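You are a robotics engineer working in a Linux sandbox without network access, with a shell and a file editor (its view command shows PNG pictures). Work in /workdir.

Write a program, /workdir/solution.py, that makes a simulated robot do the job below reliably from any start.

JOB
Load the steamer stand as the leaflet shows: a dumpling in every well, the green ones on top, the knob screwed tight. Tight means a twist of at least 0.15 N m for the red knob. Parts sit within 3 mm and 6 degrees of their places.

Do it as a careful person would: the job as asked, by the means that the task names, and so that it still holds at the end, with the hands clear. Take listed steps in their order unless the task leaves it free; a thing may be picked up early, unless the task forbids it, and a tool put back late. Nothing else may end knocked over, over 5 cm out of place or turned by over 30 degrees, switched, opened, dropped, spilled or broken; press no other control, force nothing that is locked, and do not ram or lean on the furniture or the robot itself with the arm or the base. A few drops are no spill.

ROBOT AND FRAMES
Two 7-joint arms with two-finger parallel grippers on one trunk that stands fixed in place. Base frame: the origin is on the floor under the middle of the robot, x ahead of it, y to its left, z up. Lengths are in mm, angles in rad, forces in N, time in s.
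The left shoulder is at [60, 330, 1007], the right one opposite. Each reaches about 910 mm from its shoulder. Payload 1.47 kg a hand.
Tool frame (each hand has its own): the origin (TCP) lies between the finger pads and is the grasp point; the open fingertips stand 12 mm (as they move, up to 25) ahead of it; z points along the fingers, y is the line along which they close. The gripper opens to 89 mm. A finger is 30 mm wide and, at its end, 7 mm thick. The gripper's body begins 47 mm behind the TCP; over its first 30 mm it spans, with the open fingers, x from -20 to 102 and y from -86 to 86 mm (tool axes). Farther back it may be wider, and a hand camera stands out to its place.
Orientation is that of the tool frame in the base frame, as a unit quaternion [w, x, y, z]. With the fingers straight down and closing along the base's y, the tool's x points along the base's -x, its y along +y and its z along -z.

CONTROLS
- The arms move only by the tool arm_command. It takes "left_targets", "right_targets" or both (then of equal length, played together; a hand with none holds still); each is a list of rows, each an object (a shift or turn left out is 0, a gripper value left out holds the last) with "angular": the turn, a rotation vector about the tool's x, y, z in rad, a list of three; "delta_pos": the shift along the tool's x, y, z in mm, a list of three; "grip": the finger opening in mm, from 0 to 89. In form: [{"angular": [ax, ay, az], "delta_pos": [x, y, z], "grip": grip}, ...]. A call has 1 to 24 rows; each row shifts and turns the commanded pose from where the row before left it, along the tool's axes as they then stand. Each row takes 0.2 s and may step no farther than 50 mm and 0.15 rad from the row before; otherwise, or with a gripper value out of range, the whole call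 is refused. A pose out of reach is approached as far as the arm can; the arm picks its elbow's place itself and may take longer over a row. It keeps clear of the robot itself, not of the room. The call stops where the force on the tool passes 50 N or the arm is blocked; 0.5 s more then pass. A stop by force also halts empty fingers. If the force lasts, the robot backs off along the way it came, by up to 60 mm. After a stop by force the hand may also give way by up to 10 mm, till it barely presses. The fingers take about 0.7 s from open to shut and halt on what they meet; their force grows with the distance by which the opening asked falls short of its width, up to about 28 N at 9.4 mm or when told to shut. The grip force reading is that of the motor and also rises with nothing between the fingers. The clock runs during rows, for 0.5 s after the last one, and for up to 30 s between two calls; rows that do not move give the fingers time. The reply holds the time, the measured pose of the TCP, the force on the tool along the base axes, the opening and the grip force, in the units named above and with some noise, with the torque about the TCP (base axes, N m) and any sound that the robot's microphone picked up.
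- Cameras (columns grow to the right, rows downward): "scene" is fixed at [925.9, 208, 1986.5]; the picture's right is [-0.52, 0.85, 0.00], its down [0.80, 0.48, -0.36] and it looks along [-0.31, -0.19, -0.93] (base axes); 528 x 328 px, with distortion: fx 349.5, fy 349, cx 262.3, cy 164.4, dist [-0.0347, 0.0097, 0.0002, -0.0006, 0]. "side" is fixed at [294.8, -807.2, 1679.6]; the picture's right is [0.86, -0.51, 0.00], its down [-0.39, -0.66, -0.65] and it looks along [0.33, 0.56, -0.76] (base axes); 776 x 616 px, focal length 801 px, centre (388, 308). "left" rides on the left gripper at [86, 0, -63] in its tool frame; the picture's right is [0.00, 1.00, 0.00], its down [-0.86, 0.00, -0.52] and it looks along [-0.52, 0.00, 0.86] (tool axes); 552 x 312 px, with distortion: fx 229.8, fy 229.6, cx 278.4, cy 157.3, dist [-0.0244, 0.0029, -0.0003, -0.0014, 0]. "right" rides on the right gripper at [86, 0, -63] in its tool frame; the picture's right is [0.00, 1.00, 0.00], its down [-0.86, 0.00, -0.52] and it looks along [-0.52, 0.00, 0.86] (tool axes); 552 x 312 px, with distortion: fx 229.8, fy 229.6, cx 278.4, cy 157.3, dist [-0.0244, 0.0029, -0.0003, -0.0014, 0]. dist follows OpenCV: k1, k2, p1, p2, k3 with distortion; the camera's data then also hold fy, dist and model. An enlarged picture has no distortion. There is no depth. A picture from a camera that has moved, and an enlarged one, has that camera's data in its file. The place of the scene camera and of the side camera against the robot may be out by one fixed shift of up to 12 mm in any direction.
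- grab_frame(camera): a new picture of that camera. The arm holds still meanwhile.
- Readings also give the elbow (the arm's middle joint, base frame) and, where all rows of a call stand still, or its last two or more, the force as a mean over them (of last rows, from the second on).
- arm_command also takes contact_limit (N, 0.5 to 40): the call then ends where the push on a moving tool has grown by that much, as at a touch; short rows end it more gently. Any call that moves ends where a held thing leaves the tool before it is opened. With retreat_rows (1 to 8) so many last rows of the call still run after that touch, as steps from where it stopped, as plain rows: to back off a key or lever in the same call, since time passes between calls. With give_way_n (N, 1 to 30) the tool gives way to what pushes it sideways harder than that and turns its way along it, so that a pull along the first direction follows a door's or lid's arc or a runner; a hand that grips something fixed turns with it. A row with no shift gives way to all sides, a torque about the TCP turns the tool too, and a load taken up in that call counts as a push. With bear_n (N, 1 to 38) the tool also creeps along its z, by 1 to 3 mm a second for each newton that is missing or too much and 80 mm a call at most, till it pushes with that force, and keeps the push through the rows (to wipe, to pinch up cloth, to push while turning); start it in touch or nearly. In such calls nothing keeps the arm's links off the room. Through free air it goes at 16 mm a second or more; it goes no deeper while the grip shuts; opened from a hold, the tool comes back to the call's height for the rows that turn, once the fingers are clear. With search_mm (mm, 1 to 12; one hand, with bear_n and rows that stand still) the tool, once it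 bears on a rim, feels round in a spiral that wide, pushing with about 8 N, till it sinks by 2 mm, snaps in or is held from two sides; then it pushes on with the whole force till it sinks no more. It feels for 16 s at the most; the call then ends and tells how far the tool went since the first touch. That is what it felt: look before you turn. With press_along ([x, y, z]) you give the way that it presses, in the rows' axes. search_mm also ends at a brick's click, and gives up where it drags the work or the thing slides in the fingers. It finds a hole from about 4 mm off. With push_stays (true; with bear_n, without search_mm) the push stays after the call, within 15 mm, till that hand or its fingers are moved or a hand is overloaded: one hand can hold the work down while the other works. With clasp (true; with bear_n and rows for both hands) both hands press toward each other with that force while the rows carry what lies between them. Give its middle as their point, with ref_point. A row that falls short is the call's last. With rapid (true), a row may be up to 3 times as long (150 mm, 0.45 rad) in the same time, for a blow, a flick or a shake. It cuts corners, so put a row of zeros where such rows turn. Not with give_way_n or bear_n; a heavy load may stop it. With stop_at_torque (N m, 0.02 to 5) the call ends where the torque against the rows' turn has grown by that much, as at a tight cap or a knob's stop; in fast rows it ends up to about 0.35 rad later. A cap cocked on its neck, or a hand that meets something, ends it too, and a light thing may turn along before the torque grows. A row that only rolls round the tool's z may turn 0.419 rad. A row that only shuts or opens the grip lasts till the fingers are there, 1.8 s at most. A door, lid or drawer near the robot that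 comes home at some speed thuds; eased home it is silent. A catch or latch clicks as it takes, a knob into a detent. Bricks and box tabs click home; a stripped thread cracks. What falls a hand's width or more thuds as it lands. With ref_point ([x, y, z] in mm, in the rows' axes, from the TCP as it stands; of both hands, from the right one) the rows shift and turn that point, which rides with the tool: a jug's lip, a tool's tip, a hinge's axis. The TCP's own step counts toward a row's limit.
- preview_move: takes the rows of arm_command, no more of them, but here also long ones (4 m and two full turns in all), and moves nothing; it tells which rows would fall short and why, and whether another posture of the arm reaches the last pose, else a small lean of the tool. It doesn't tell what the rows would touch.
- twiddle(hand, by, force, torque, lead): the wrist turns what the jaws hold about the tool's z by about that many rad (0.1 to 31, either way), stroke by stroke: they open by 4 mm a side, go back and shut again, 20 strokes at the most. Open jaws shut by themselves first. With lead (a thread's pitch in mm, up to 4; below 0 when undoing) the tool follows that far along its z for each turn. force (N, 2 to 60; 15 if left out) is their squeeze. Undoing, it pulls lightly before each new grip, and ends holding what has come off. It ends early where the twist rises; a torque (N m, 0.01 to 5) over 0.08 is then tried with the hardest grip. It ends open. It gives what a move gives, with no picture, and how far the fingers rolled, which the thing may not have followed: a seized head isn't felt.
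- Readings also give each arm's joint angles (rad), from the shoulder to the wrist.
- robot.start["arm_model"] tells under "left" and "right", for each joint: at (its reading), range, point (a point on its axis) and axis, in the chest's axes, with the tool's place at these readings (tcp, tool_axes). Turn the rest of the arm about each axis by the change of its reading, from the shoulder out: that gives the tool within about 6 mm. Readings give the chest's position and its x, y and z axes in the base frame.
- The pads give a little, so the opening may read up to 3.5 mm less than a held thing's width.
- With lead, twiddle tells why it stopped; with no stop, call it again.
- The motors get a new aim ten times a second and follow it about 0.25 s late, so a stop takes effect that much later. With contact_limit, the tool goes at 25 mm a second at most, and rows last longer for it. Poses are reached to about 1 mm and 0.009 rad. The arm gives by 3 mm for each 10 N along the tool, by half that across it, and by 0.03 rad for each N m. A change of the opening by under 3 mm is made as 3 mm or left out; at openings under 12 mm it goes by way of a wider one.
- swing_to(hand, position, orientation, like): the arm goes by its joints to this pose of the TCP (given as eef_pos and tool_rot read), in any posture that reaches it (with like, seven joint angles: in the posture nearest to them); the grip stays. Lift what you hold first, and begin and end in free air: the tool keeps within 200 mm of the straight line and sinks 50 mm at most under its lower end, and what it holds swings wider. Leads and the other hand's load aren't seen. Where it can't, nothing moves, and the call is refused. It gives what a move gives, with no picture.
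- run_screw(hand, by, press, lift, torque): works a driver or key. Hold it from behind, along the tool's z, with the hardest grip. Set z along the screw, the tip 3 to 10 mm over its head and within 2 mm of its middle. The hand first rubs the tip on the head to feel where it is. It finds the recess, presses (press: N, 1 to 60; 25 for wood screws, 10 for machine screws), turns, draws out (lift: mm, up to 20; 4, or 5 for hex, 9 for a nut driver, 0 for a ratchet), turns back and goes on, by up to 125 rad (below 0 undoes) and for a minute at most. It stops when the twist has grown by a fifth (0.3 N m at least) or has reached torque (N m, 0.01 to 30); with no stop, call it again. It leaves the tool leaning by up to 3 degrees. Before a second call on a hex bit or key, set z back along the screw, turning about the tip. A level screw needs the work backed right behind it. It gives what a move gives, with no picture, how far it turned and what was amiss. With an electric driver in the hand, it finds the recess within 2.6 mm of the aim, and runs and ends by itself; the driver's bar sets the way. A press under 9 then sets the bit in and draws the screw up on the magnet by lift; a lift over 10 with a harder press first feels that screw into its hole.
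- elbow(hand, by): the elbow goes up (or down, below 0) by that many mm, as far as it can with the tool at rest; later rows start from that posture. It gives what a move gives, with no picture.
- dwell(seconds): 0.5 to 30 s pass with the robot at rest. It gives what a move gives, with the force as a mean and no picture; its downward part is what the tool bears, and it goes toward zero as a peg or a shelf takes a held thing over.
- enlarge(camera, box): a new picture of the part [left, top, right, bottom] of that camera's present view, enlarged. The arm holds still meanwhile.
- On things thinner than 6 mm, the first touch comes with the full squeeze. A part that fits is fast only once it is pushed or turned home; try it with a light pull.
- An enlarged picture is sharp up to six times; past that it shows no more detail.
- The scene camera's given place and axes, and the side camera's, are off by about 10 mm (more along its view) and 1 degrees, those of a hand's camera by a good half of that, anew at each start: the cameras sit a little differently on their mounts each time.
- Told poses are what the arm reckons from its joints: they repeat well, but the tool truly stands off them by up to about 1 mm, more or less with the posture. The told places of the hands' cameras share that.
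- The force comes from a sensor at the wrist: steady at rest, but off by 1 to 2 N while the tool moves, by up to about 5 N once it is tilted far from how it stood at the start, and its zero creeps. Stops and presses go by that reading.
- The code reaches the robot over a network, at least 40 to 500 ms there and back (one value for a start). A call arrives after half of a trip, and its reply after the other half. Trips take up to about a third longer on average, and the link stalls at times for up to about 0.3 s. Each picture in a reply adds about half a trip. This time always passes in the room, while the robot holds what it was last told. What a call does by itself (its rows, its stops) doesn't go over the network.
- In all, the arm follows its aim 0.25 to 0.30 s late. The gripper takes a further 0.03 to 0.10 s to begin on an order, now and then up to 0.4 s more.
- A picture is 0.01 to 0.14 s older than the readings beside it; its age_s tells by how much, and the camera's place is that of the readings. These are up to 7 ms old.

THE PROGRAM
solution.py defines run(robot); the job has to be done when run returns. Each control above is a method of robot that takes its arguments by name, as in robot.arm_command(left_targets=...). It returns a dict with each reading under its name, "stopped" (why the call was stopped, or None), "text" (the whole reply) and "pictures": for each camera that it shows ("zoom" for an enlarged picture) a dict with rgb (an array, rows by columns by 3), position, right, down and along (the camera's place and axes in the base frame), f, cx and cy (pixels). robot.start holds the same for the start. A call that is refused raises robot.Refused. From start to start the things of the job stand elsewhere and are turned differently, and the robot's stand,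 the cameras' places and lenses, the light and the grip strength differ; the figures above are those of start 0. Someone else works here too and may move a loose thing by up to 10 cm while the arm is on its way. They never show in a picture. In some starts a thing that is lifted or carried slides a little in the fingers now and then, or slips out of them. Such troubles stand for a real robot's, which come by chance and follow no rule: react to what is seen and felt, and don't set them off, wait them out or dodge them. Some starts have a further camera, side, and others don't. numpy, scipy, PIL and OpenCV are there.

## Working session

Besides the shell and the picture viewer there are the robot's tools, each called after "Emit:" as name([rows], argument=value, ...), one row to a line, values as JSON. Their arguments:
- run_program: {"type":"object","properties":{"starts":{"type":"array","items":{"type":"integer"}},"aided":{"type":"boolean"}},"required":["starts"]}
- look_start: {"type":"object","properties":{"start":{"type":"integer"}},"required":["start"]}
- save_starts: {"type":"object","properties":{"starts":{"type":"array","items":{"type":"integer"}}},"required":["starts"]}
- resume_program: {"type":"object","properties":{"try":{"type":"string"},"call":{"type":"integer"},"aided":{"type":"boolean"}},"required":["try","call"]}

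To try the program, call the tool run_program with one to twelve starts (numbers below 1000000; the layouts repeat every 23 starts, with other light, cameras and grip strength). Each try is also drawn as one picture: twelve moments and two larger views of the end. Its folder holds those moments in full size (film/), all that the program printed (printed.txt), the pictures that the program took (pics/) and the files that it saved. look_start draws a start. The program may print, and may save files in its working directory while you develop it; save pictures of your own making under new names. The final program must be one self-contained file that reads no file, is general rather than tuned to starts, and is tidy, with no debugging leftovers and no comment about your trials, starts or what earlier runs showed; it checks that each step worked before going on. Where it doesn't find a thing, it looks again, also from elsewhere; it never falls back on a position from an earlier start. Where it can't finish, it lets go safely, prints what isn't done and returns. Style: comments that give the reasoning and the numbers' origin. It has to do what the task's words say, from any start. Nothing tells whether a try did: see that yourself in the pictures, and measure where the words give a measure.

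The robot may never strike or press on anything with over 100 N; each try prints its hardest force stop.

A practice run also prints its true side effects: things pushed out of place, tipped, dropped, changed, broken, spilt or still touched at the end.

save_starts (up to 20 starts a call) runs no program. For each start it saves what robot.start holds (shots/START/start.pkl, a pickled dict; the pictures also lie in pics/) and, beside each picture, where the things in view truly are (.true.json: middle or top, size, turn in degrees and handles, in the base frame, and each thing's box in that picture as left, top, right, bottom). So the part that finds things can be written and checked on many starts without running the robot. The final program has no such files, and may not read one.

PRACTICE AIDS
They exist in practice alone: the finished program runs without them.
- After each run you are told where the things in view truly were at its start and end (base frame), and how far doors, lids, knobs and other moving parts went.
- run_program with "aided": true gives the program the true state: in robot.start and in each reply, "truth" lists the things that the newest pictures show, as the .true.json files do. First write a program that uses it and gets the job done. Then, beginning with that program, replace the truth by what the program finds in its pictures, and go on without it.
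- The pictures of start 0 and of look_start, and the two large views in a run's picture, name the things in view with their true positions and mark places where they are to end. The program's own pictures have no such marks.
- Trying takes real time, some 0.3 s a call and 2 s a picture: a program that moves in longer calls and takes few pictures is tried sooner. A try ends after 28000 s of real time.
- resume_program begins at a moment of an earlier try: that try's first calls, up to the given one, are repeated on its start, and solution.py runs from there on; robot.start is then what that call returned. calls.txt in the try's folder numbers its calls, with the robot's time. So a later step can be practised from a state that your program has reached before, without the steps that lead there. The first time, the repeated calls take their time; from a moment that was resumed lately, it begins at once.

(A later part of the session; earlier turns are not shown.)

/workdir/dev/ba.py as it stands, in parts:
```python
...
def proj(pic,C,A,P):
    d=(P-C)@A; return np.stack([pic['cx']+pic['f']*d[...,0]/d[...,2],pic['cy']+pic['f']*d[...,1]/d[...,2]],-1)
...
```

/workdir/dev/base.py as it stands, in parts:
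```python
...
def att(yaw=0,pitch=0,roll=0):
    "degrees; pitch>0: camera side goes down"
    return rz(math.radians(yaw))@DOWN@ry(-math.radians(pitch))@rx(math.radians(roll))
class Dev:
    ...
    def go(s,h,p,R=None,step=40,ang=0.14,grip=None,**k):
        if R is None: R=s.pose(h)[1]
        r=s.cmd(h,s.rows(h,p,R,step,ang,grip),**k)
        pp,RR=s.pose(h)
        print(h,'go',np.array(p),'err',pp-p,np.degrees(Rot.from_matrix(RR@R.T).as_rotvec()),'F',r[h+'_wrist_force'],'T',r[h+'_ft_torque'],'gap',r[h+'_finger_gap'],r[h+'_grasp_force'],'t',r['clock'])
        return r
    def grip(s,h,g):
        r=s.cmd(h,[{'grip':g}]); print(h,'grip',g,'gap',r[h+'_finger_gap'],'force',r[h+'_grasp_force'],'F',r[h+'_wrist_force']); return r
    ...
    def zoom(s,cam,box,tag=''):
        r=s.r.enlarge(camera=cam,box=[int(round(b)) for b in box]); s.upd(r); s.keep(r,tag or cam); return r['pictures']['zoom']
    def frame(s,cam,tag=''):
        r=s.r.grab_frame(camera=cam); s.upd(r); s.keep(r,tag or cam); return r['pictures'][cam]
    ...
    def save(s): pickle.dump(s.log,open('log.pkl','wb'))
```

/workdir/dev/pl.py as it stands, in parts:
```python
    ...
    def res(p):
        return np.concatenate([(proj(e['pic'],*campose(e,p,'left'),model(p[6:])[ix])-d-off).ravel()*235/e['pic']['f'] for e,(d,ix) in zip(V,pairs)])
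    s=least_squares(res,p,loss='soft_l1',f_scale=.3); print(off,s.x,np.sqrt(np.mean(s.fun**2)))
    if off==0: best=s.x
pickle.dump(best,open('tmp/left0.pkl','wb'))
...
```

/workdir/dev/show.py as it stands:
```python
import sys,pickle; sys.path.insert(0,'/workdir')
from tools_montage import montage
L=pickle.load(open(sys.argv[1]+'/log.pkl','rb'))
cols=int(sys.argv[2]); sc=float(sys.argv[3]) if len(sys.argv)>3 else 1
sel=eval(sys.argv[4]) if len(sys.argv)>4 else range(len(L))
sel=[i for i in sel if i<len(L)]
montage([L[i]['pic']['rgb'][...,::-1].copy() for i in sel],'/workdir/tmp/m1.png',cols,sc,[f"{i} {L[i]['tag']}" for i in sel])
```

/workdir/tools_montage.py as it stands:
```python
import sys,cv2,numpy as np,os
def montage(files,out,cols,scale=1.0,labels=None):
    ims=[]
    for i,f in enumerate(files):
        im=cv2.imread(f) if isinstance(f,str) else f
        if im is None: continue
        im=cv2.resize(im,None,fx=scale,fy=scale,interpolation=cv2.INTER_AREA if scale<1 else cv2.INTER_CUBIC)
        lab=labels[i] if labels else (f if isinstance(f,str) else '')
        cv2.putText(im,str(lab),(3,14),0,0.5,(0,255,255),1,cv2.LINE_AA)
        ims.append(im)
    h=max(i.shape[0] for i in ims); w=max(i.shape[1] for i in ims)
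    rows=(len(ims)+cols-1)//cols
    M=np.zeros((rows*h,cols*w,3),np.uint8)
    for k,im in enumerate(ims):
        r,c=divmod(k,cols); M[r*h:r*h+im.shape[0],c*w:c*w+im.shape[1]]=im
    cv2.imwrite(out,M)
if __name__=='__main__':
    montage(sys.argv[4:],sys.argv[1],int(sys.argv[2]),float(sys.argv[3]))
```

View /workdir/tmp/m1.png

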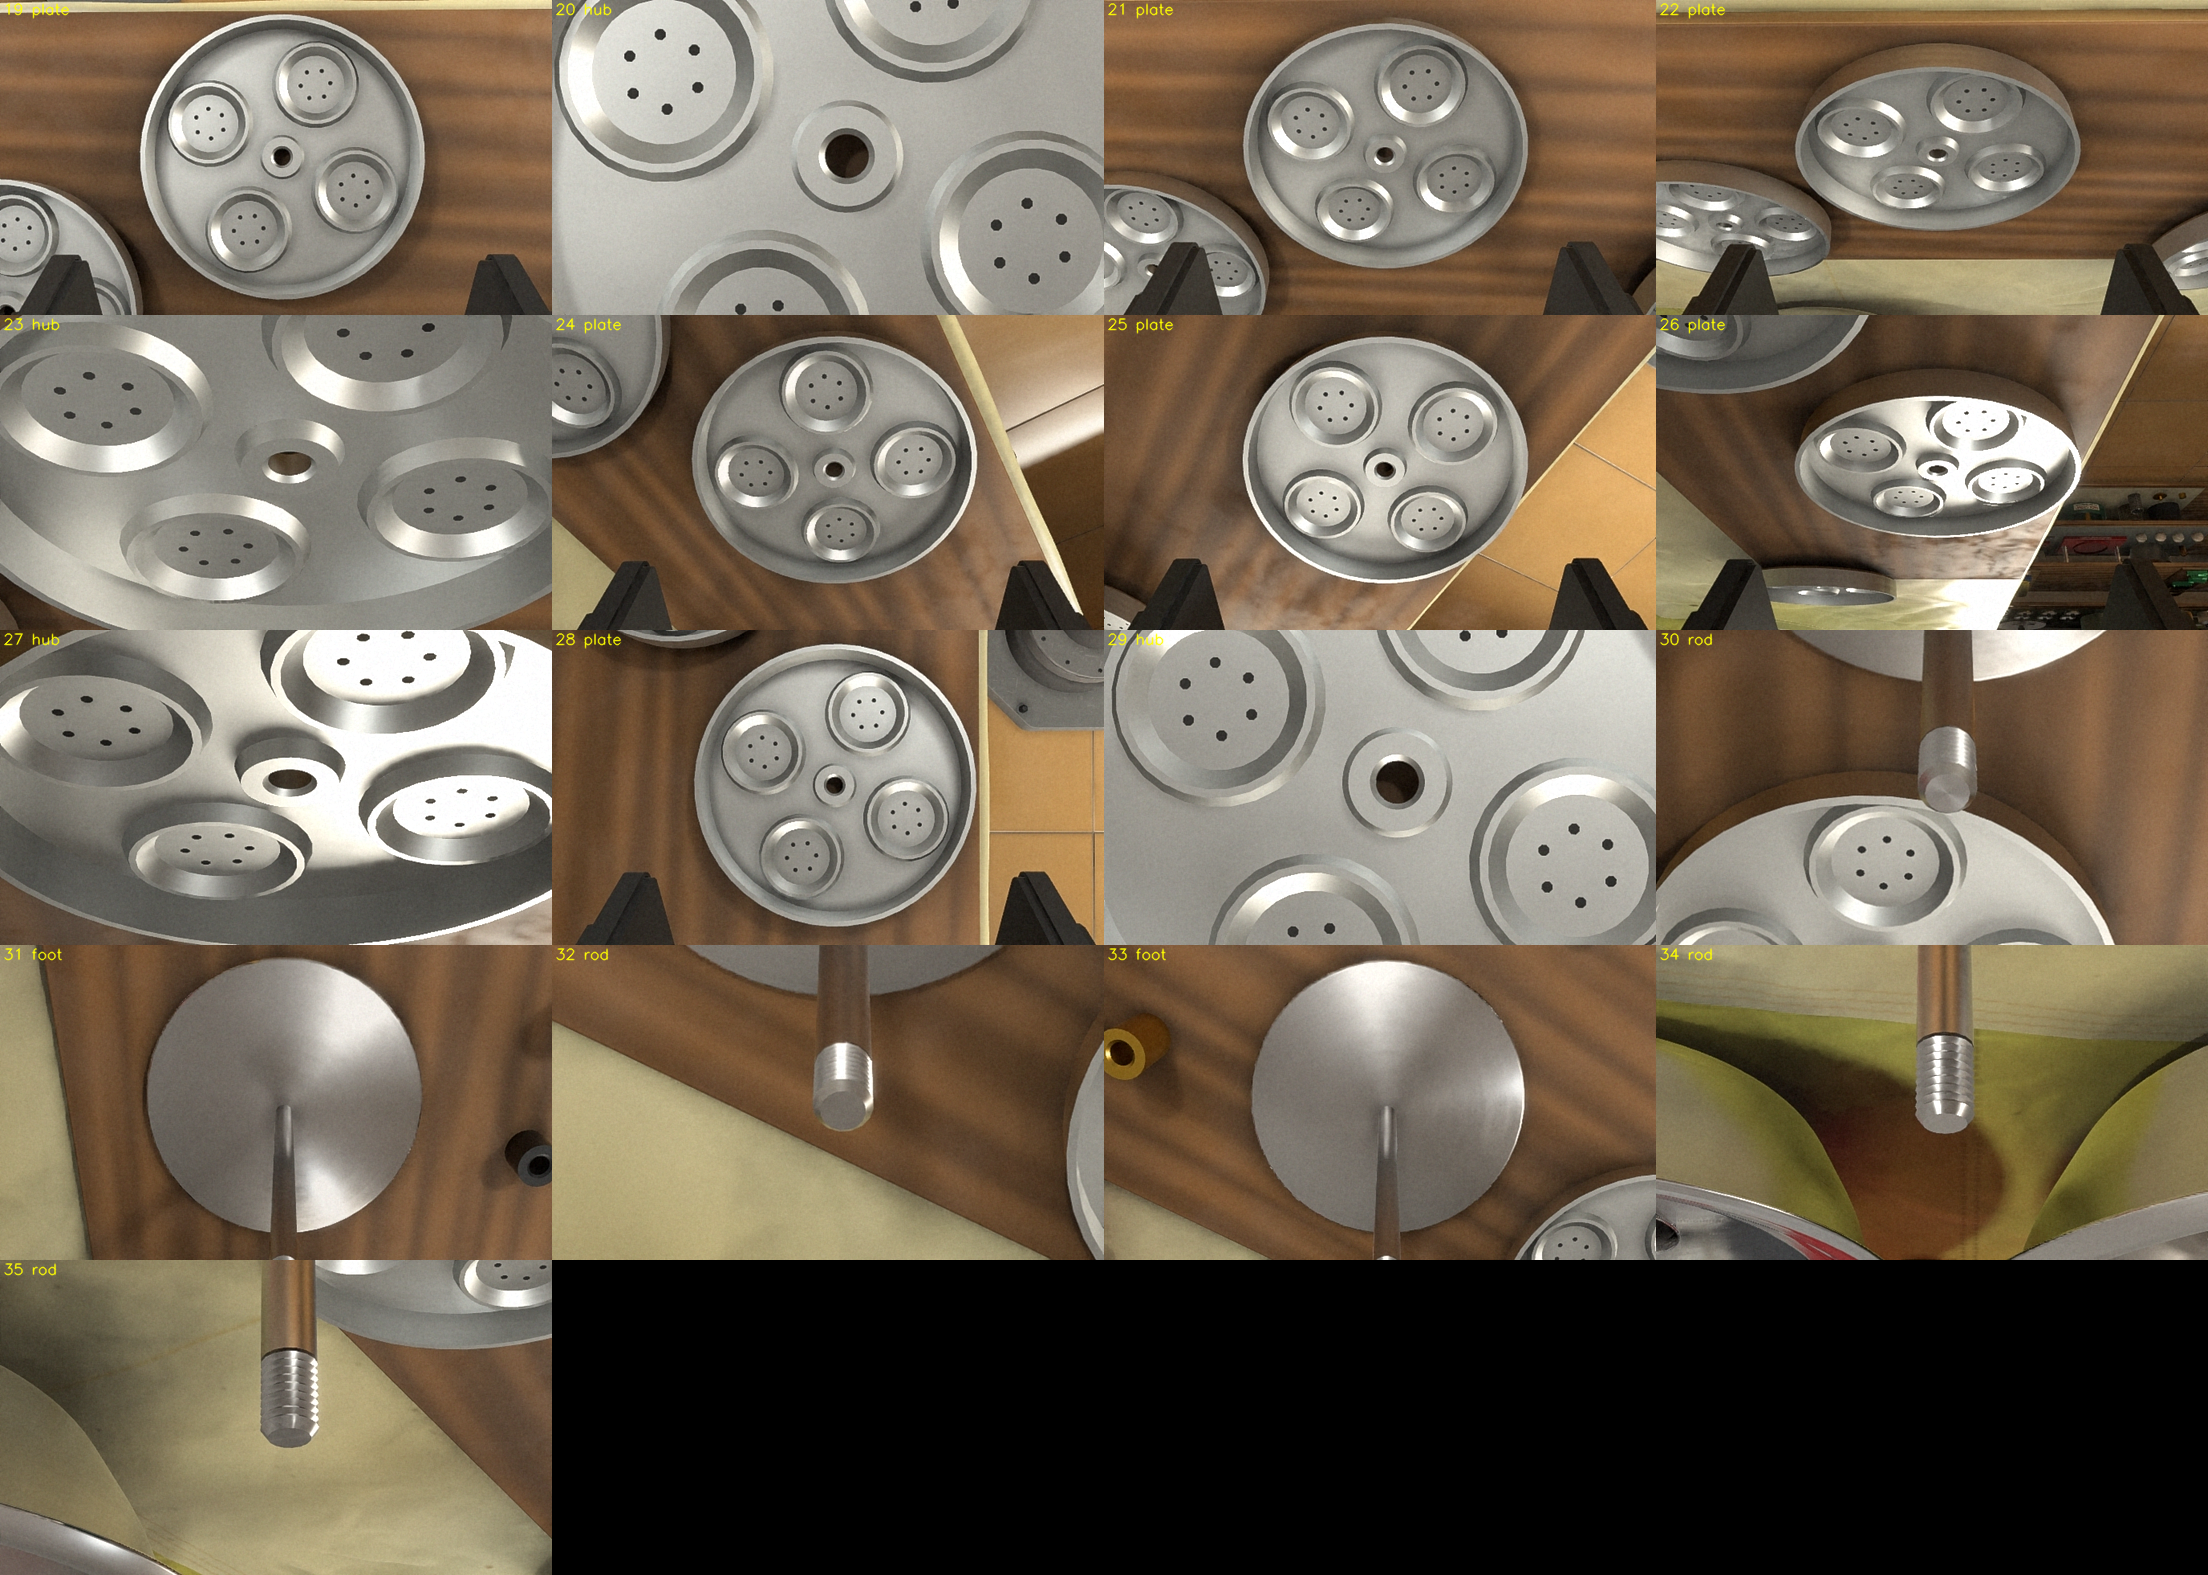

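```bash
cd /workdir; python3 dev/pl.py "[[(73,14),(71,14),(71,0),(73,-3),(10,6),(6,6),(4.7,4.7),(12,0)],[(15,0),(19.5,5),(21,5),(23,0)]]"
```

```text
(np.float64(36.12441489500947), np.float64(-1.0), np.float64(2.0), -25) 24 38
(np.float64(25.15241703024227), np.float64(-1.0), np.float64(3.0), -25) 16 20
(np.float64(30.28638736305328), np.float64(-1.0), np.float64(3.0), -25) 24 43
(np.float64(26.541409510046115), np.float64(0.0), np.float64(3.0), -25) 23 42
(np.float64(27.11294824671097), np.float64(0.0), np.float64(3.0), -25) 22 24
(np.float64(30.377453616421008), np.float64(-2.0), np.float64(1.0), -25) 24 45
(np.float64(28.536472188666565), np.float64(-2.0), np.float64(-2.0), -25) 24 34
(np.float64(24.417281750195315), np.float64(-3.0), np.float64(1.0), -25) 19 89
(np.float64(29.940605612043765), np.float64(-2.0), np.float64(0.0), -25) 24 29
(np.float64(29.380239657842065), np.float64(-2.0), np.float64(-1.0), -25) 24 39
(np.float64(20.33435450501681), np.float64(-3.0), np.float64(-1.0), -25) 16 23
0 [  9.71  -0.49 -20.98   0.48   0.31   0.2  516.12 352.04 772.67 -24.62  45.21   8.41] 0.18584984151350364
0.5 [  8.47  -0.76 -18.65   0.49   0.33   0.15 516.11 352.03 772.7  -24.57  44.75   8.33] 0.17467706544968092
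-0.5 [ 10.96  -0.26 -23.38   0.46   0.28   0.23 516.14 352.04 772.65 -24.67  45.69   8.5 ] 0.22155352093719796
[516.11 352.03 772.52 -24.73]
[516.15 352.13 772.6  -24.54]
[516.06 352.32 772.81 -24.53]
[515.98 352.   772.54 -24.54]
```

```bash
cd /workdir; sed -i 's/model(p\[6:\])\[ix\])-d-off/model(np.r_[p[6:10],42,p[11]])[ix])-d-off/; s/if off==0: best=s.x/if off==0.5: best=s.x; best[10]=42/' dev/pl.py; python3 dev/pl.py "[[(73,14),(71,14),(71,0),(73,-3),(10,6),(6,6),(4.7,4.7),(12,0)],[(15,0),(19.5,5),(21,5),(23,0)]]" | tail -7; cp tmp/m1.png tmp/m2.png
cat > dev/e4.py <<'E'
def run(robot):
    d=Dev(robot)
    d.go('right',[600,-330,1000],att(0,25)); robot.dwell(seconds=1)
    d.frame('right')
    d.zoom('right',[130,60,390,210])
    for v in (70,105,140,175):
        for u in (150,215,280):
            d.zoom('right',[u,v,u+88,v+50])
    d.save()
E
cat dev/base.py dev/e4.py > solution.py
```

```text
0 [  0.46  -0.83  -5.33   0.45   0.3    0.07 516.14 352.04 773.01 -24.5   43.     7.81] 0.19970857704667316
0.5 [  0.55  -0.99  -5.27   0.47   0.33   0.06 516.13 352.04 772.99 -24.48  42.76   7.81] 0.1849492623924909
-0.5 [  0.36  -0.66  -5.4    0.43   0.28   0.09 516.15 352.04 773.03 -24.54  42.51   7.82] 0.23687614602815793
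[515.96 351.8  774.12 -24.62]
[516.15 351.96 772.68 -24.4 ]
[516.27 352.39 772.85 -24.39]
[515.98 351.83 772.63 -24.4 ]
```

Emit:
run_program(starts=[0], aided=true)

```text
start 0: the program ran to its end; ended at 5 s after 16 calls; force stops 0; side effects: none; picture: runs/010_start0/film.png
truly, at the start (base frame, mm): steamer stand middle [578.0, 40.0, 853.0], turned -90.0 degrees; short spacer middle [521.0, -64.0, 780.0], turned 129.0 degrees; steamer plate middle [631.0, 582.0, 777.0], turned -67.0 degrees; wheat dumpling middle [630.0, -151.0, 783.0], turned 73.0 degrees; wheat dumpling middle [559.0, -291.0, 783.0], turned 71.0 degrees; wheat dumpling middle [487.0, -151.0, 783.0], turned 104.0 degrees; wheat dumpling middle [655.0, -218.0, 783.0], turned 77.0 degrees; long spacer middle [444.0, -7.0, 788.0], turned 24.0 degrees; steamer plate middle [516.0, 352.0, 777.0], turned -70.0 degrees; wheat dumpling middle [557.0, -358.0, 783.0], turned 71.0 degrees; wheat dumpling middle [622.0, -377.0, 783.0], turned 96.0 degrees; wheat dumpling middle [663.0, -315.0, 783.0], turned -125.0 degrees; wheat dumpling middle [559.0, -146.0, 783.0], turned -101.0 degrees; long spacer middle [603.0, -70.0, 788.0], turned -90.0 degrees; steamer plate middle [600.0, 204.0, 777.0], turned -50.0 degrees; spinach dumpling middle [693.0, -405.0, 779.0], turned 142.0 degrees
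truly, at the end (base frame, mm): steamer stand middle [578.0, 40.0, 853.0], turned -90.0 degrees; short spacer middle [521.0, -64.0, 780.0], turned 129.0 degrees; steamer plate middle [631.0, 582.0, 777.0], turned -67.0 degrees; wheat dumpling middle [630.0, -151.0, 783.0], turned 73.0 degrees; wheat dumpling middle [559.0, -291.0, 783.0], turned 71.0 degrees; wheat dumpling middle [487.0, -151.0, 783.0], turned 104.0 degrees; wheat dumpling middle [655.0, -218.0, 783.0], turned 77.0 degrees; long spacer middle [444.0, -7.0, 788.0], turned 24.0 degrees; steamer plate middle [516.0, 352.0, 777.0], turned -70.0 degrees; wheat dumpling middle [557.0, -358.0, 783.0], turned 71.0 degrees; wheat dumpling middle [622.0, -377.0, 783.0], turned 96.0 degrees; wheat dumpling middle [663.0, -315.0, 783.0], turned -125.0 degrees; wheat dumpling middle [559.0, -146.0, 783.0], turned -101.0 degrees; long spacer middle [603.0, -70.0, 788.0], turned -90.0 degrees; steamer plate middle [600.0, 204.0, 777.0], turned -50.0 degrees; spinach dumpling middle [693.0, -405.0, 779.0], turned 142.0 degrees
right go [ 600 -330 1000] err [-0.2 -0.2  0.2] [0.   0.29 0.  ] F [-0.6, -0.4, 0.5] T [0.05, -0.04, 0.06] gap 88.8 0.1 t 2.4
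```

View /workdir/tmp/m2.png

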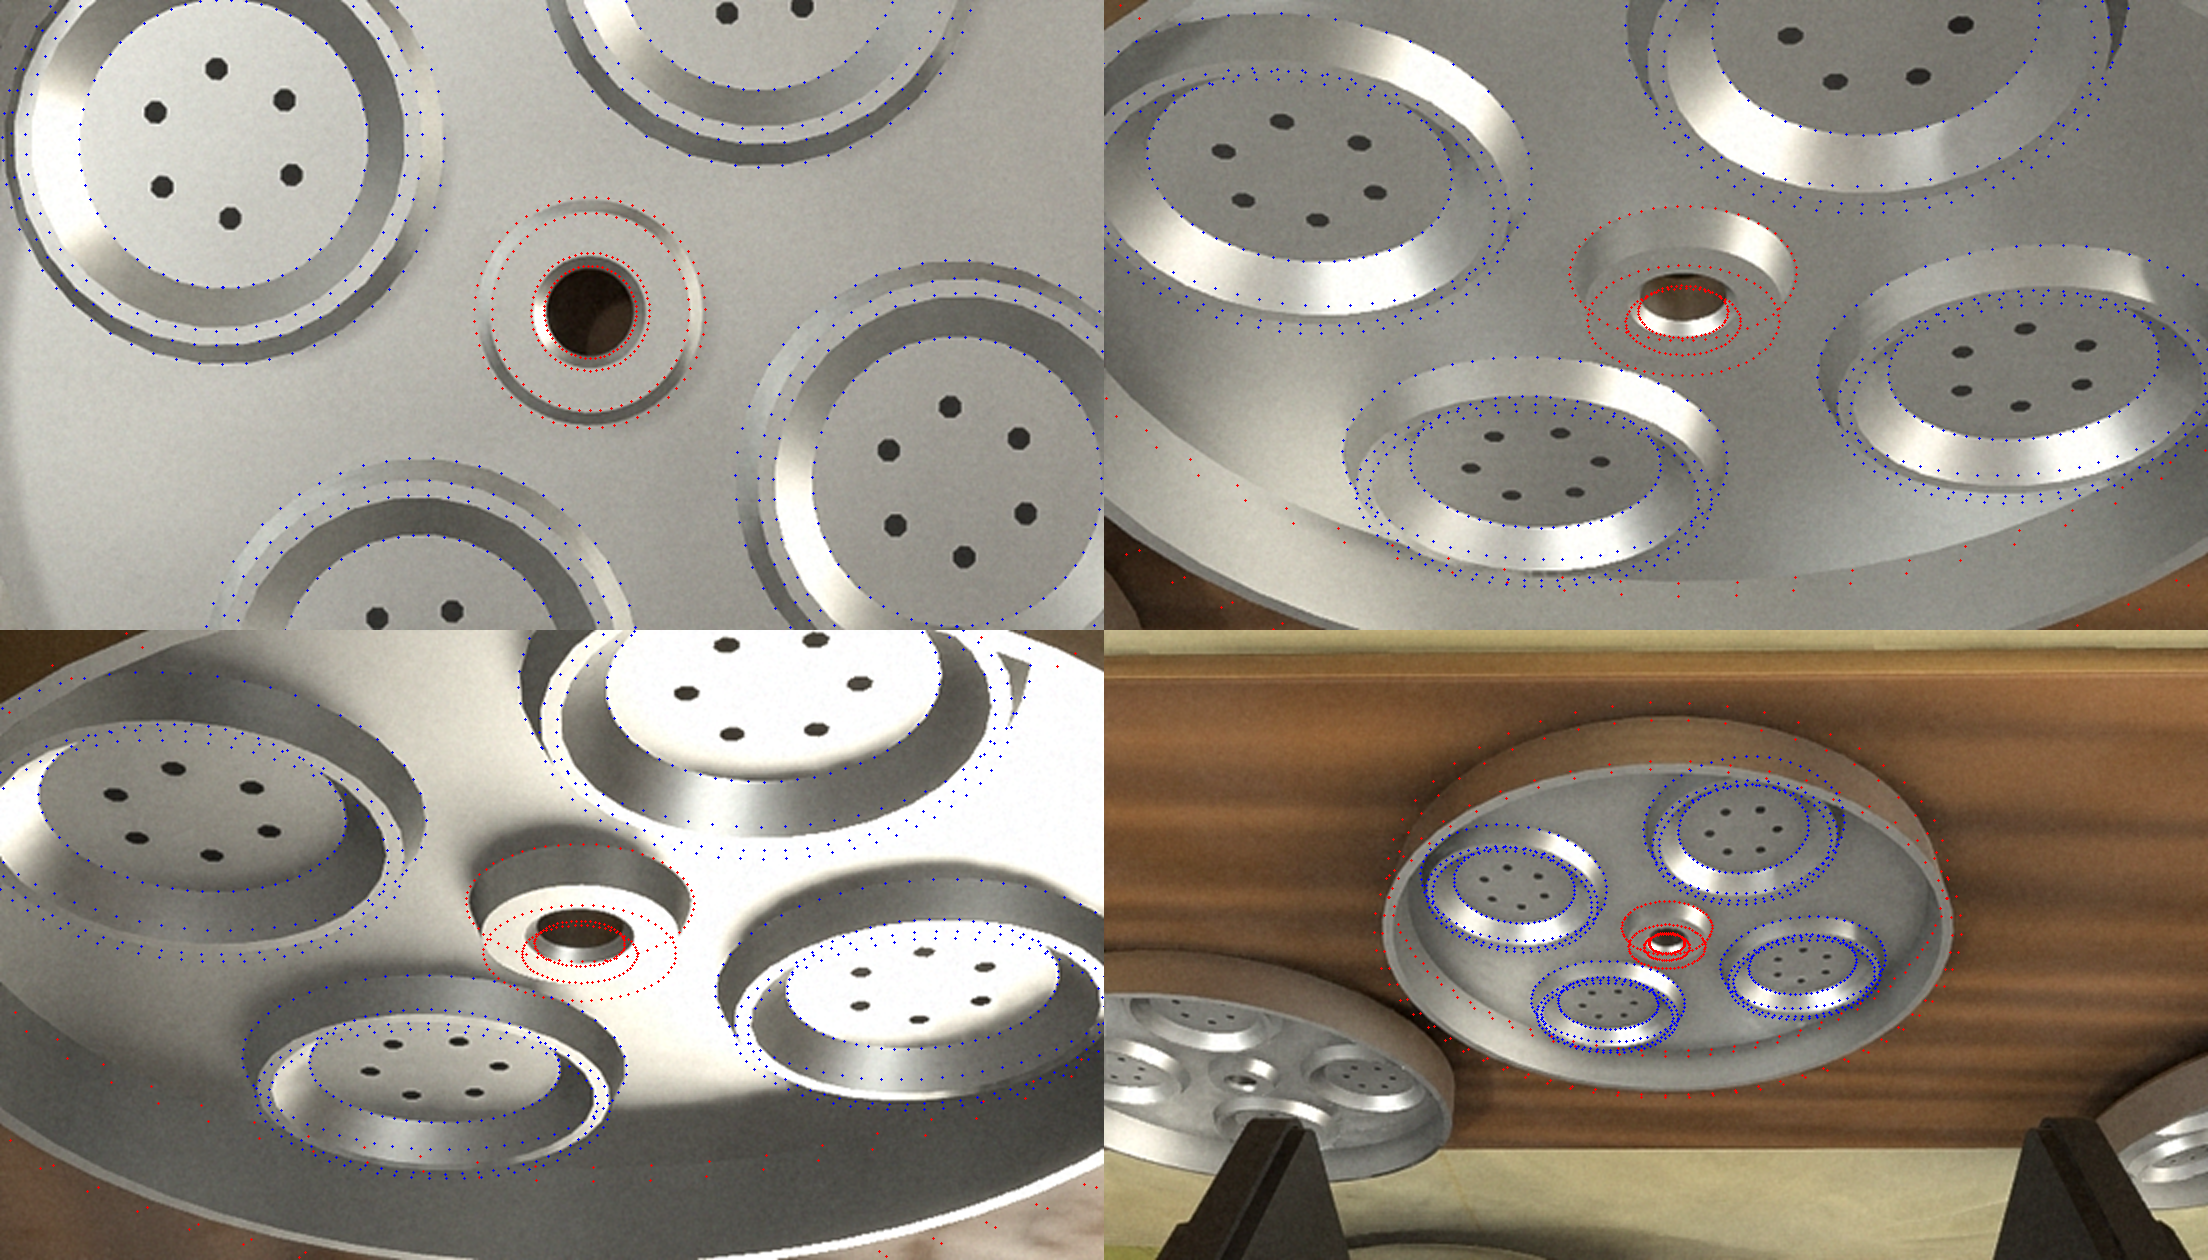

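```bash
cd /workdir; python3 - <<'E'
import pickle,cv2,numpy as np
from tools_montage import montage
L=pickle.load(open('runs/010_start0/log.pkl','rb'))
ims=[e['pic']['rgb'][::-1,::-1,::-1].copy() for e in L]
montage(ims[2:][::-1]+ims[:2],'tmp/m1.png',3,1,[str(i) for i in range(14)])
E
```

```text
(no output)
```

View /workdir/tmp/m1.png

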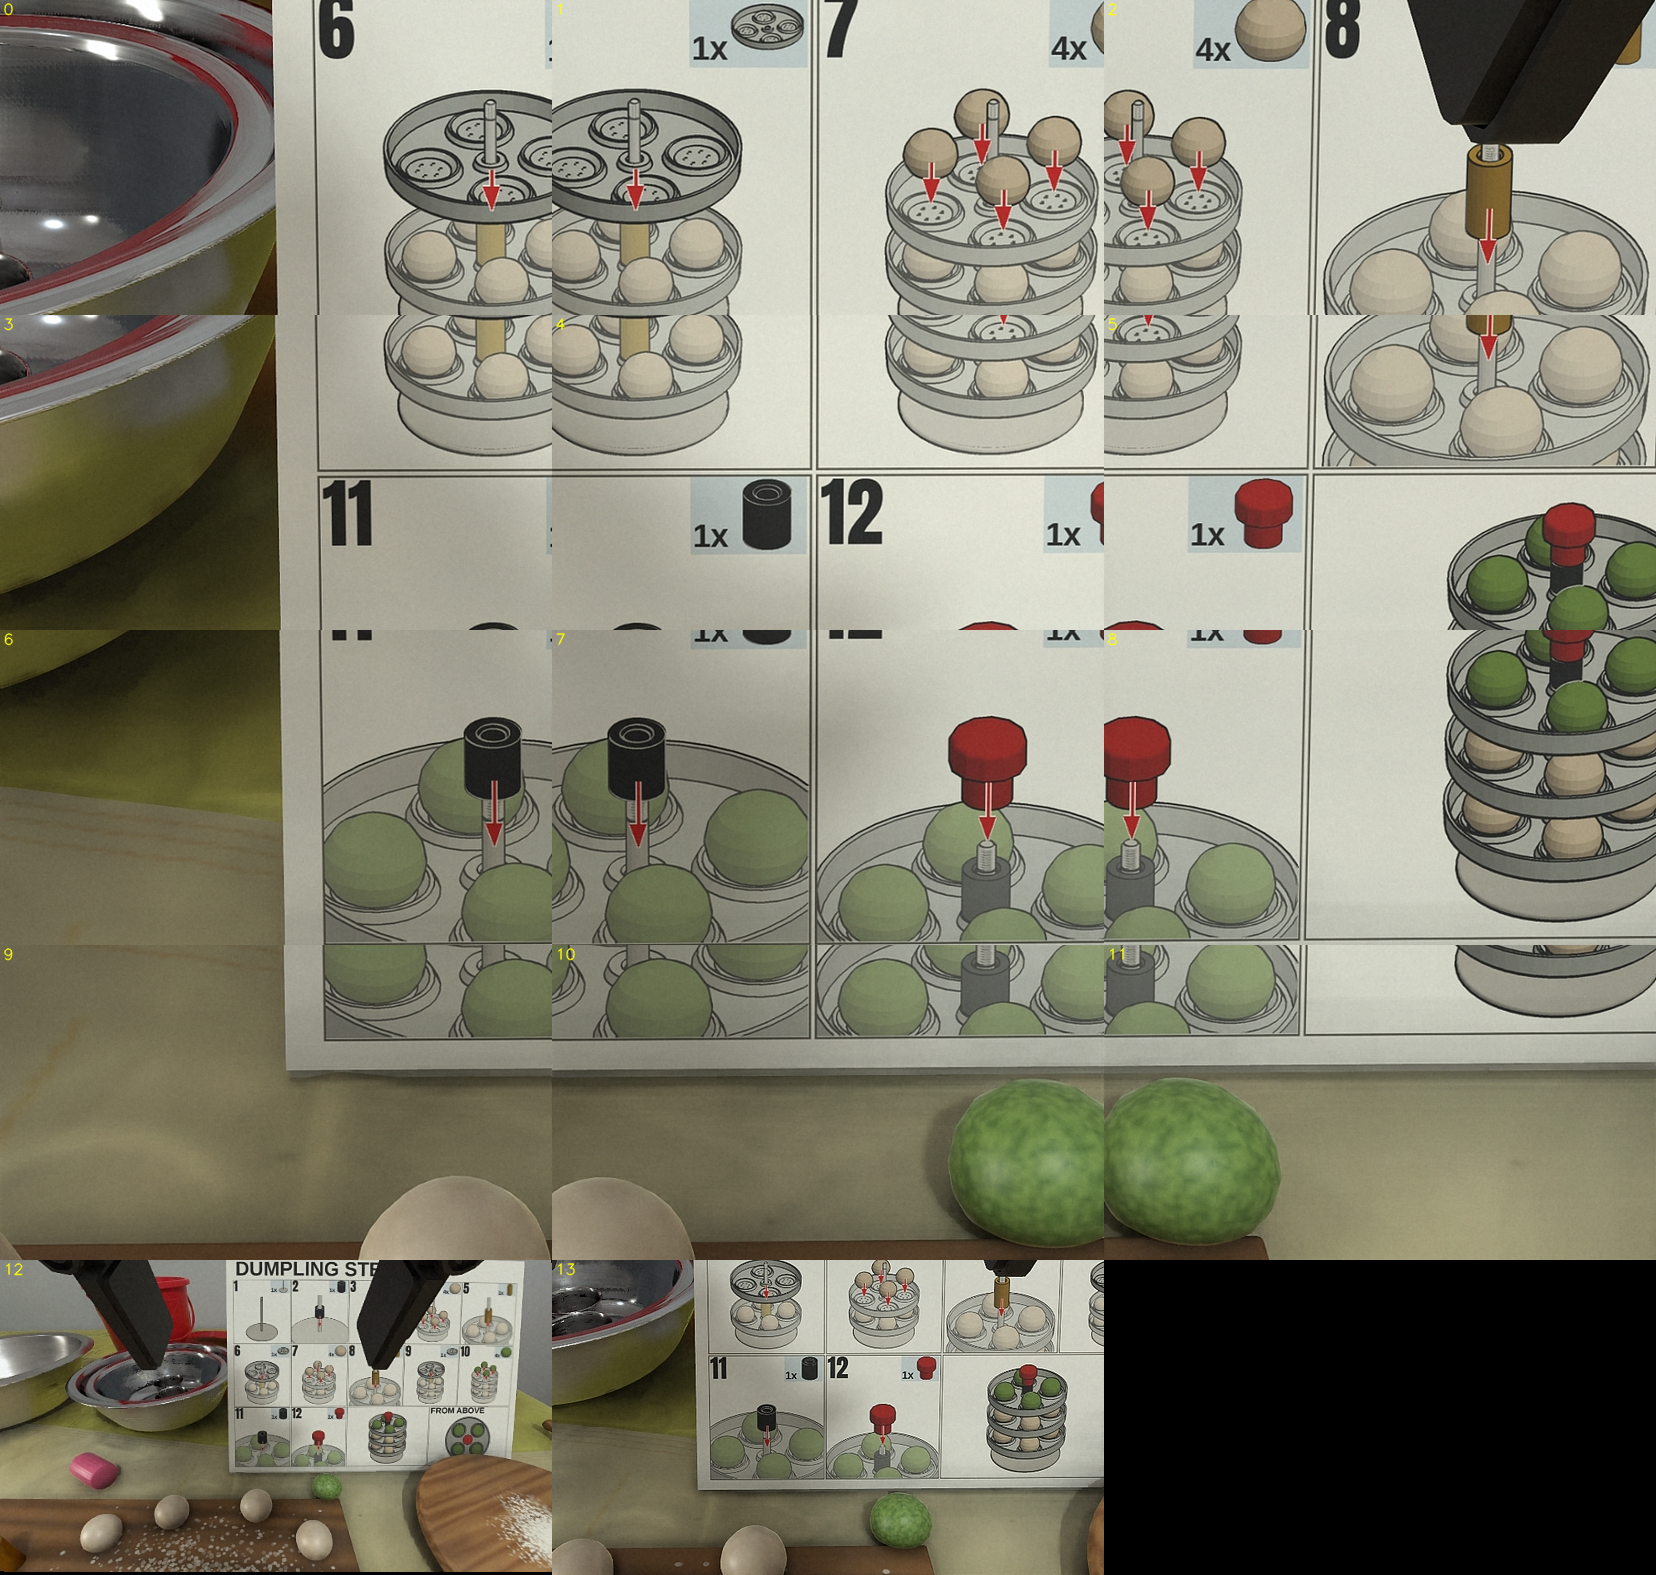

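```bash
cd /workdir; cat > dev/e5.py <<'E'
def run(robot):
    d=Dev(robot)
    T=[t for t in robot.start['truth'] if t['name']=='wheat dumpling']
    d.go('left',[400,400,1050])
    for t,g in zip(T,(38,37,36.5,36,35,34,32,0)):
        P=np.array(t['centre'],float); R=att(0,18)
        print('--- dumpling',P,g)
        G=np.array([P[0],P[1],769+11.])-R@[0,0,17]
        d.go('right',G+[0,0,50],R,grip=48); d.go('right',G,R,step=15)
        r=robot.dwell(seconds=.5); f0=np.array(r['right_mean force'])
        d.grip('right',g); r=robot.dwell(seconds=.5); print('gap',r['right_finger_gap'],r['right_grasp_force'],np.array(r['right_mean force'])-f0)
        r=d.go('right',G+[0,0,15],R,step=10); r=robot.dwell(seconds=1); print('lifted gap',r['right_finger_gap'],r['right_grasp_force'],np.array(r['right_mean force'])-f0)
        d.zoom('right',[200,140,356,270],str(g))
        d.go('right',G+[0,0,.5],R,step=8); d.grip('right',48); d.go('right',G+[0,0,50],R)
    d.save()
E
cat dev/base.py dev/e5.py > solution.py
```

```text
(no output)
```

Emit:
run_program(starts=[0], aided=true)

```text
start 0: the program ran to its end; ended at 98 s after 89 calls; force stops 0; side effects: st ball7 broken; picture: runs/011_start0/film.png
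truly, at the start (base frame, mm): steamer stand middle [578.0, 40.0, 853.0], turned -90.0 degrees; short spacer middle [521.0, -64.0, 780.0], turned 129.0 degrees; steamer plate middle [631.0, 582.0, 777.0], turned -67.0 degrees; wheat dumpling middle [630.0, -151.0, 783.0], turned 73.0 degrees; wheat dumpling middle [559.0, -291.0, 783.0], turned 71.0 degrees; wheat dumpling middle [487.0, -151.0, 783.0], turned 104.0 degrees; wheat dumpling middle [655.0, -218.0, 783.0], turned 77.0 degrees; long spacer middle [444.0, -7.0, 788.0], turned 24.0 degrees; steamer plate middle [516.0, 352.0, 777.0], turned -70.0 degrees; wheat dumpling middle [557.0, -358.0, 783.0], turned 71.0 degrees; wheat dumpling middle [622.0, -377.0, 783.0], turned 96.0 degrees; wheat dumpling middle [663.0, -315.0, 783.0], turned -125.0 degrees; wheat dumpling middle [559.0, -146.0, 783.0], turned -101.0 degrees; long spacer middle [603.0, -70.0, 788.0], turned -90.0 degrees; steamer plate middle [600.0, 204.0, 777.0], turned -50.0 degrees; spinach dumpling middle [693.0, -405.0, 779.0], turned 142.0 degrees
truly, at the end (base frame, mm): steamer stand middle [578.0, 40.0, 853.0], turned -90.0 degrees; short spacer middle [521.0, -64.0, 780.0], turned 129.0 degrees; steamer plate middle [631.0, 582.0, 777.0], turned -67.0 degrees; wheat dumpling middle [630.0, -151.0, 783.0], turned 72.0 degrees; wheat dumpling middle [559.0, -290.0, 783.0], turned 71.0 degrees; wheat dumpling middle [487.0, -151.0, 783.0], turned 104.0 degrees; wheat dumpling middle [656.0, -217.0, 783.0], turned 78.0 degrees; long spacer middle [444.0, -7.0, 788.0], turned 24.0 degrees; steamer plate middle [516.0, 352.0, 777.0], turned -70.0 degrees; wheat dumpling middle [558.0, -358.0, 783.0], turned 71.0 degrees; wheat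 dumpling middle [654.0, -371.0, 783.0], turned 102.0 degrees; wheat dumpling middle [663.0, -315.0, 783.0], turned -124.0 degrees; wheat dumpling middle [561.0, -146.0, 783.0], turned -99.0 degrees; long spacer middle [603.0, -70.0, 788.0], turned -90.0 degrees; steamer plate middle [600.0, 204.0, 777.0], turned -50.0 degrees; spinach dumpling middle [693.0, -405.0, 779.0], turned 142.0 degrees
06 -0.02] F [-0.3, -0.2, 0.1] T [0.03, -0.02, 0.04] gap 47.7 0.1 t 65.8
right grip 34 gap 33.6 force 0.3 F [-0.5, -0.2, 2.1]
gap 33.6 0.3 [0.01 0.18 2.29]
right go [ 616.75 -377.    811.17] err [-0.75 -0.1  -1.27] [-0.11 -0.06 -0.02] F [-0.1, -0.6, -0.2] T [0.07, 0.01, 0.05] gap 33.6 0.1 t 69.9
lifted gap 33.6 0.1 [ 0.34  0.   -0.01]
right go [ 616.75 -377.    796.67] err [0.95 0.1  0.73] [ 0.36  0.17 -0.06] F [0.0, -0.4, 1.1] T [0.02, -0.04, 0.05] gap 33.6 0.3 t 72.5
right grip 48 gap 47.7 force 0.1 F [-0.2, -0.6, 0.4]
right go [ 616.75 -377.    846.17] err [ 0.05 -0.1   0.33] [ 0.04 -0.06  0.47] F [-0.1, -0.4, 0.1] T [0.04, 0.0, 0.04] gap 47.7 0.0 t 74.4
--- dumpling [ 663. -315.  783.] 32
right go [ 657.75 -315.    846.17] err [ 0.85 -1.1  -0.57] [-0.08  0.17 -0.24] F [-0.3, -0.1, -0.4] T [0.01, -0.06, 0.02] gap 47.7 0.1 t 75.4
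right go [ 657.75 -315.    796.17] err [-0.55  0.6  -0.27] [ 0.04  0.17 -0.23] F [-1.3, -0.8, 2.7] T [0.07, 0.03, 0.03] gap 47.7 0.0 t 76.8
right grip 32 gap 33.6 force 4.1 F [-1.1, -1.1, 3.1]
gap 33.6 2.8 [-0.75 -0.2   2.69]
right go [ 657.75 -315.    811.17] err [ 0.15  0.   -1.77] [ 0.04  0.05 -0.23] F [0.1, -0.6, -0.2] T [0.08, 0.05, 0.05] gap 33.3 3.4 t 80.8
lifted gap 33.3 3.6 [ 0.22  0.27 -0.53]
right go [ 657.75 -315.    796.67] err [-0.85 -0.3   0.93] [ 0.06 -0.06  0.36] F [-0.3, -0.4, 0.4] T [0.01, 0.02, 0.03] gap 33.3 3.1 t 83.4
right grip 48 gap 47.7 force 0.1 F [-0.2, -0.4, 0.2]
right go [ 657.75 -315.    846.17] err [-0.85 -0.6   0.43] [ 0.02 -0.19 -0.11] F [-0.4, -0.2, 0.2] T [0.02, -0.03, 0.04] gap 47.7 0.0 t 85.5
--- dumpling [ 559. -146.  783.] 0
right go [ 553.75 -146.    846.17] err [ 0.15  0.6  -0.87] [-0.34  0.05 -0.05] F [-0.1, -0.4, 0.3] T [0.06, 0.01, 0.04] gap 47.7 0.1 t 87.3
right go [ 553.75 -146.    796.17] err [ 0.15  0.5  -0.07] [-0.23  0.17 -0.04] F [0.0, 0.1, 0.7] T [0.01, 0.03, 0.02] gap 47.7 0.6 t 88.7
right grip 0 gap 23.2 force 26.5 F [-0.9, -0.1, 5.3]
gap 14.7 27.6 [-0.93  0.12  4.45]
right go [ 553.75 -146.    811.17] err [-0.85 -1.2  -1.67] [-0.11  0.17 -0.02] F [0.0, -0.5, -0.2] T [0.06, 0.02, 0.05] gap 13.6 28.0 t 92.7
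lifted gap 14.1 28.3 [ 0.02 -0.47 -0.85]
right go [ 553.75 -146.    796.67] err [ 0.85 -0.1   1.23] [-0.13  0.05  0.1 ] F [-0.6, -1.3, 2.5] T [0.03, 0.0, 0.05] gap 13.1 28.3 t 95.3
right grip 48 gap 48.0 force 0.1 F [-0.2, -0.4, 0.2]
right go [ 553.75 -146.    846.17] err [-0.45 -1.   -0.57] [ 0.13 -0.19 -0.1 ] F [-0.4, -0.3, -0.2] T [0.03, -0.04, 0.04] gap 48.0 0.1 t 97.5
```

```bash
cd /workdir; grep -v "right go" runs/011_start0/printed.txt; python3 dev/show.py runs/011_start0 4 1
```

```text
left go [ 400  400 1050] err [-0.4 -0.2  0.2] [-0.11  0.   -0.11] F [0.1, -0.6, 0.1] T [0.08, 0.0, 0.0] gap 88.8 0.1 t 2.4
--- dumpling [ 630. -151.  783.] 38
right grip 38 gap 38.4 force 0.0 F [-0.5, -0.8, 0.3]
gap 38.4 0.0 [ 0.   -0.25  0.13]
lifted gap 38.4 0.0 [ 0.16 -0.09 -0.34]
right grip 48 gap 48.3 force 0.2 F [-0.4, -0.7, 0.1]
--- dumpling [ 559. -291.  783.] 37
right grip 37 gap 37.6 force 1.5 F [-0.8, 1.6, 3.9]
gap 37.6 1.2 [-0.94  2.12  3.18]
lifted gap 37.6 0.0 [-0.1   0.14 -0.74]
right grip 48 gap 48.3 force 0.1 F [0.0, -0.6, 0.3]
--- dumpling [ 487. -151.  783.] 36.5
right grip 36.5 gap 36.8 force 0.8 F [0.0, 0.9, 3.0]
gap 36.8 0.8 [0.43 1.67 2.57]
lifted gap 36.8 0.5 [ 0.12  0.17 -0.86]
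right grip 48 gap 47.7 force 0.1 F [-0.2, -0.4, 0.3]
--- dumpling [ 655. -218.  783.] 36
right grip 36 gap 36.5 force 1.5 F [-0.6, -0.9, 2.6]
gap 36.5 1.2 [-0.47 -0.26  2.75]
lifted gap 36.0 0.8 [-0.38  0.13 -0.05]
right grip 48 gap 48.0 force 0.0 F [-0.3, -0.2, 0.1]
--- dumpling [ 557. -358.  783.] 35
right grip 35 gap 36.5 force 2.9 F [-0.5, 0.6, 6.1]
gap 36.0 2.9 [-1.34  0.64  3.93]
lifted gap 35.5 1.1 [-1.21 -0.5  -2.42]
right grip 48 gap 47.7 force 0.1 F [-0.1, -0.7, 0.4]
--- dumpling [ 622. -377.  783.] 34
right grip 34 gap 33.6 force 0.3 F [-0.5, -0.2, 2.1]
gap 33.6 0.3 [0.01 0.18 2.29]
lifted gap 33.6 0.1 [ 0.34  0.   -0.01]
right grip 48 gap 47.7 force 0.1 F [-0.2, -0.6, 0.4]
--- dumpling [ 663. -315.  783.] 32
right grip 32 gap 33.6 force 4.1 F [-1.1, -1.1, 3.1]
gap 33.6 2.8 [-0.75 -0.2   2.69]
lifted gap 33.3 3.6 [ 0.22  0.27 -0.53]
right grip 48 gap 47.7 force 0.1 F [-0.2, -0.4, 0.2]
--- dumpling [ 559. -146.  783.] 0
right grip 0 gap 23.2 force 26.5 F [-0.9, -0.1, 5.3]
gap 14.7 27.6 [-0.93  0.12  4.45]
lifted gap 14.1 28.3 [ 0.02 -0.47 -0.85]
right grip 48 gap 48.0 force 0.1 F [-0.2, -0.4, 0.2]
```

View /workdir/tmp/m1.png

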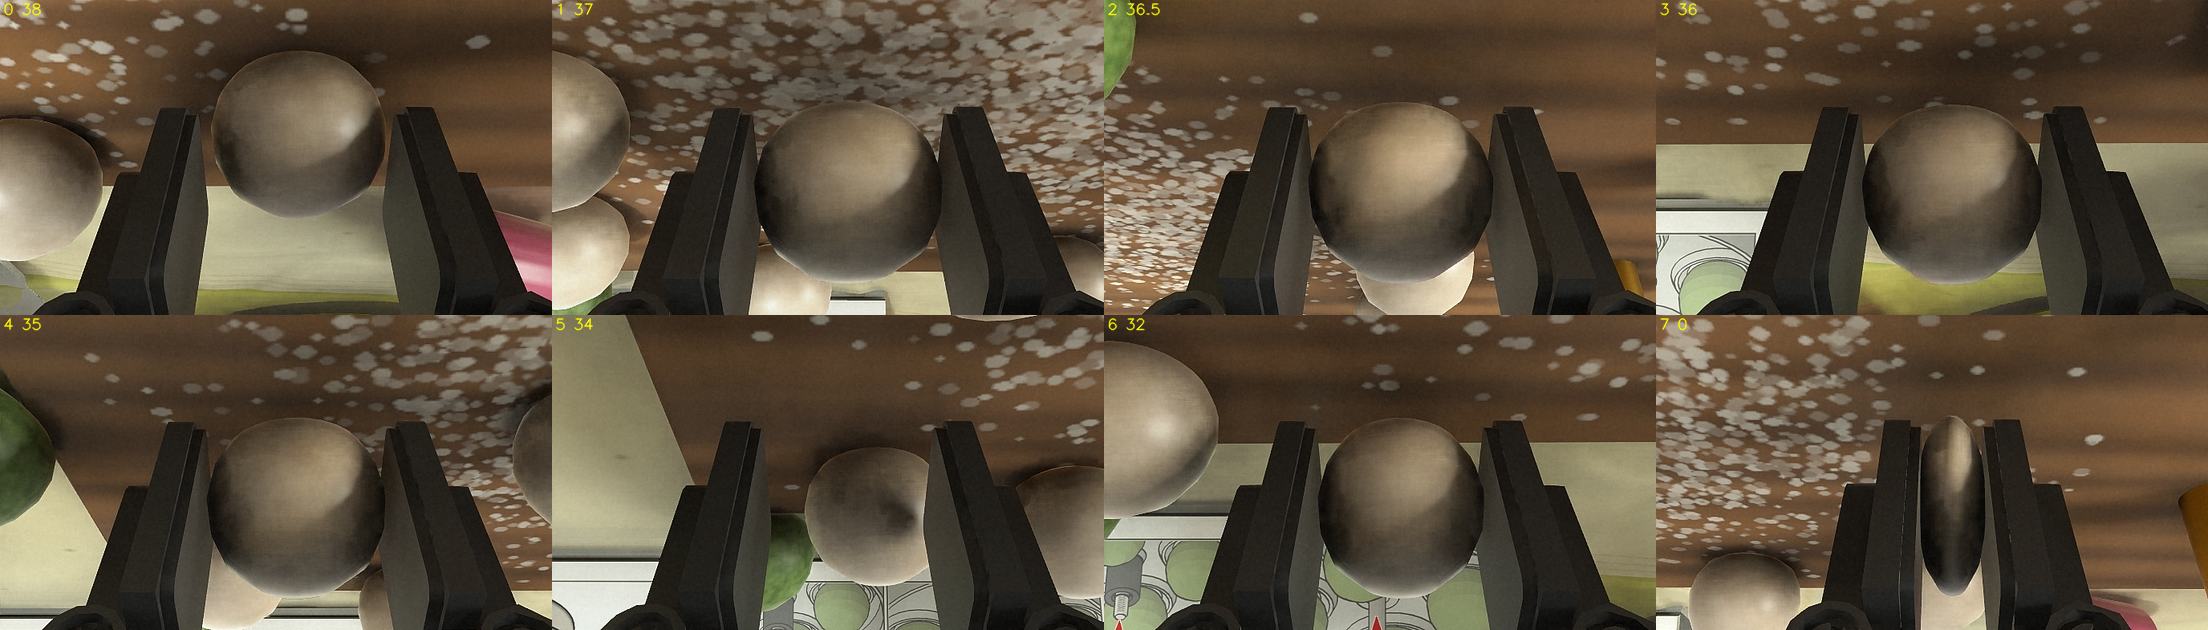

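```bash
cd /workdir; cat > dev/lay.py <<'E'
from ba import *
import json
ims=[];labs=[]
for s in range(23):
    st=pickle.load(open(f'shots/{s}/start.pkl','rb')); T=json.load(open(f'shots/{s}/pics/000_scene.true.json'))['things']
    S=np.array([t['centre'] for t in T if t['name']=='steamer stand'][0]); best=None
    for c in('side','scene'):
        pic=st['pictures'][c]; A=np.column_stack([pic['right'],pic['down'],pic['along']])
        gy,gx=np.meshgrid(np.arange(260,-620,-1.25),np.arange(260,-190,-1.25)); P=np.stack([S[0]+gx,S[1]+gy,0*gx+778],-1)
        uv=proj(pic,pic['position'],A,P).astype(np.float32)
        im=cv2.remap(pic['rgb'][...,::-1].copy(),uv[...,0],uv[...,1],cv2.INTER_CUBIC)
        if c=='side': ims.append(im); labs.append(str(s))
montage(ims[:12],'tmp/m1.png',3,1,labs[:12]); montage(ims[12:],'tmp/m2.png',3,1,labs[12:])
E
python3 dev/lay.py
```

```text
(no output)
```

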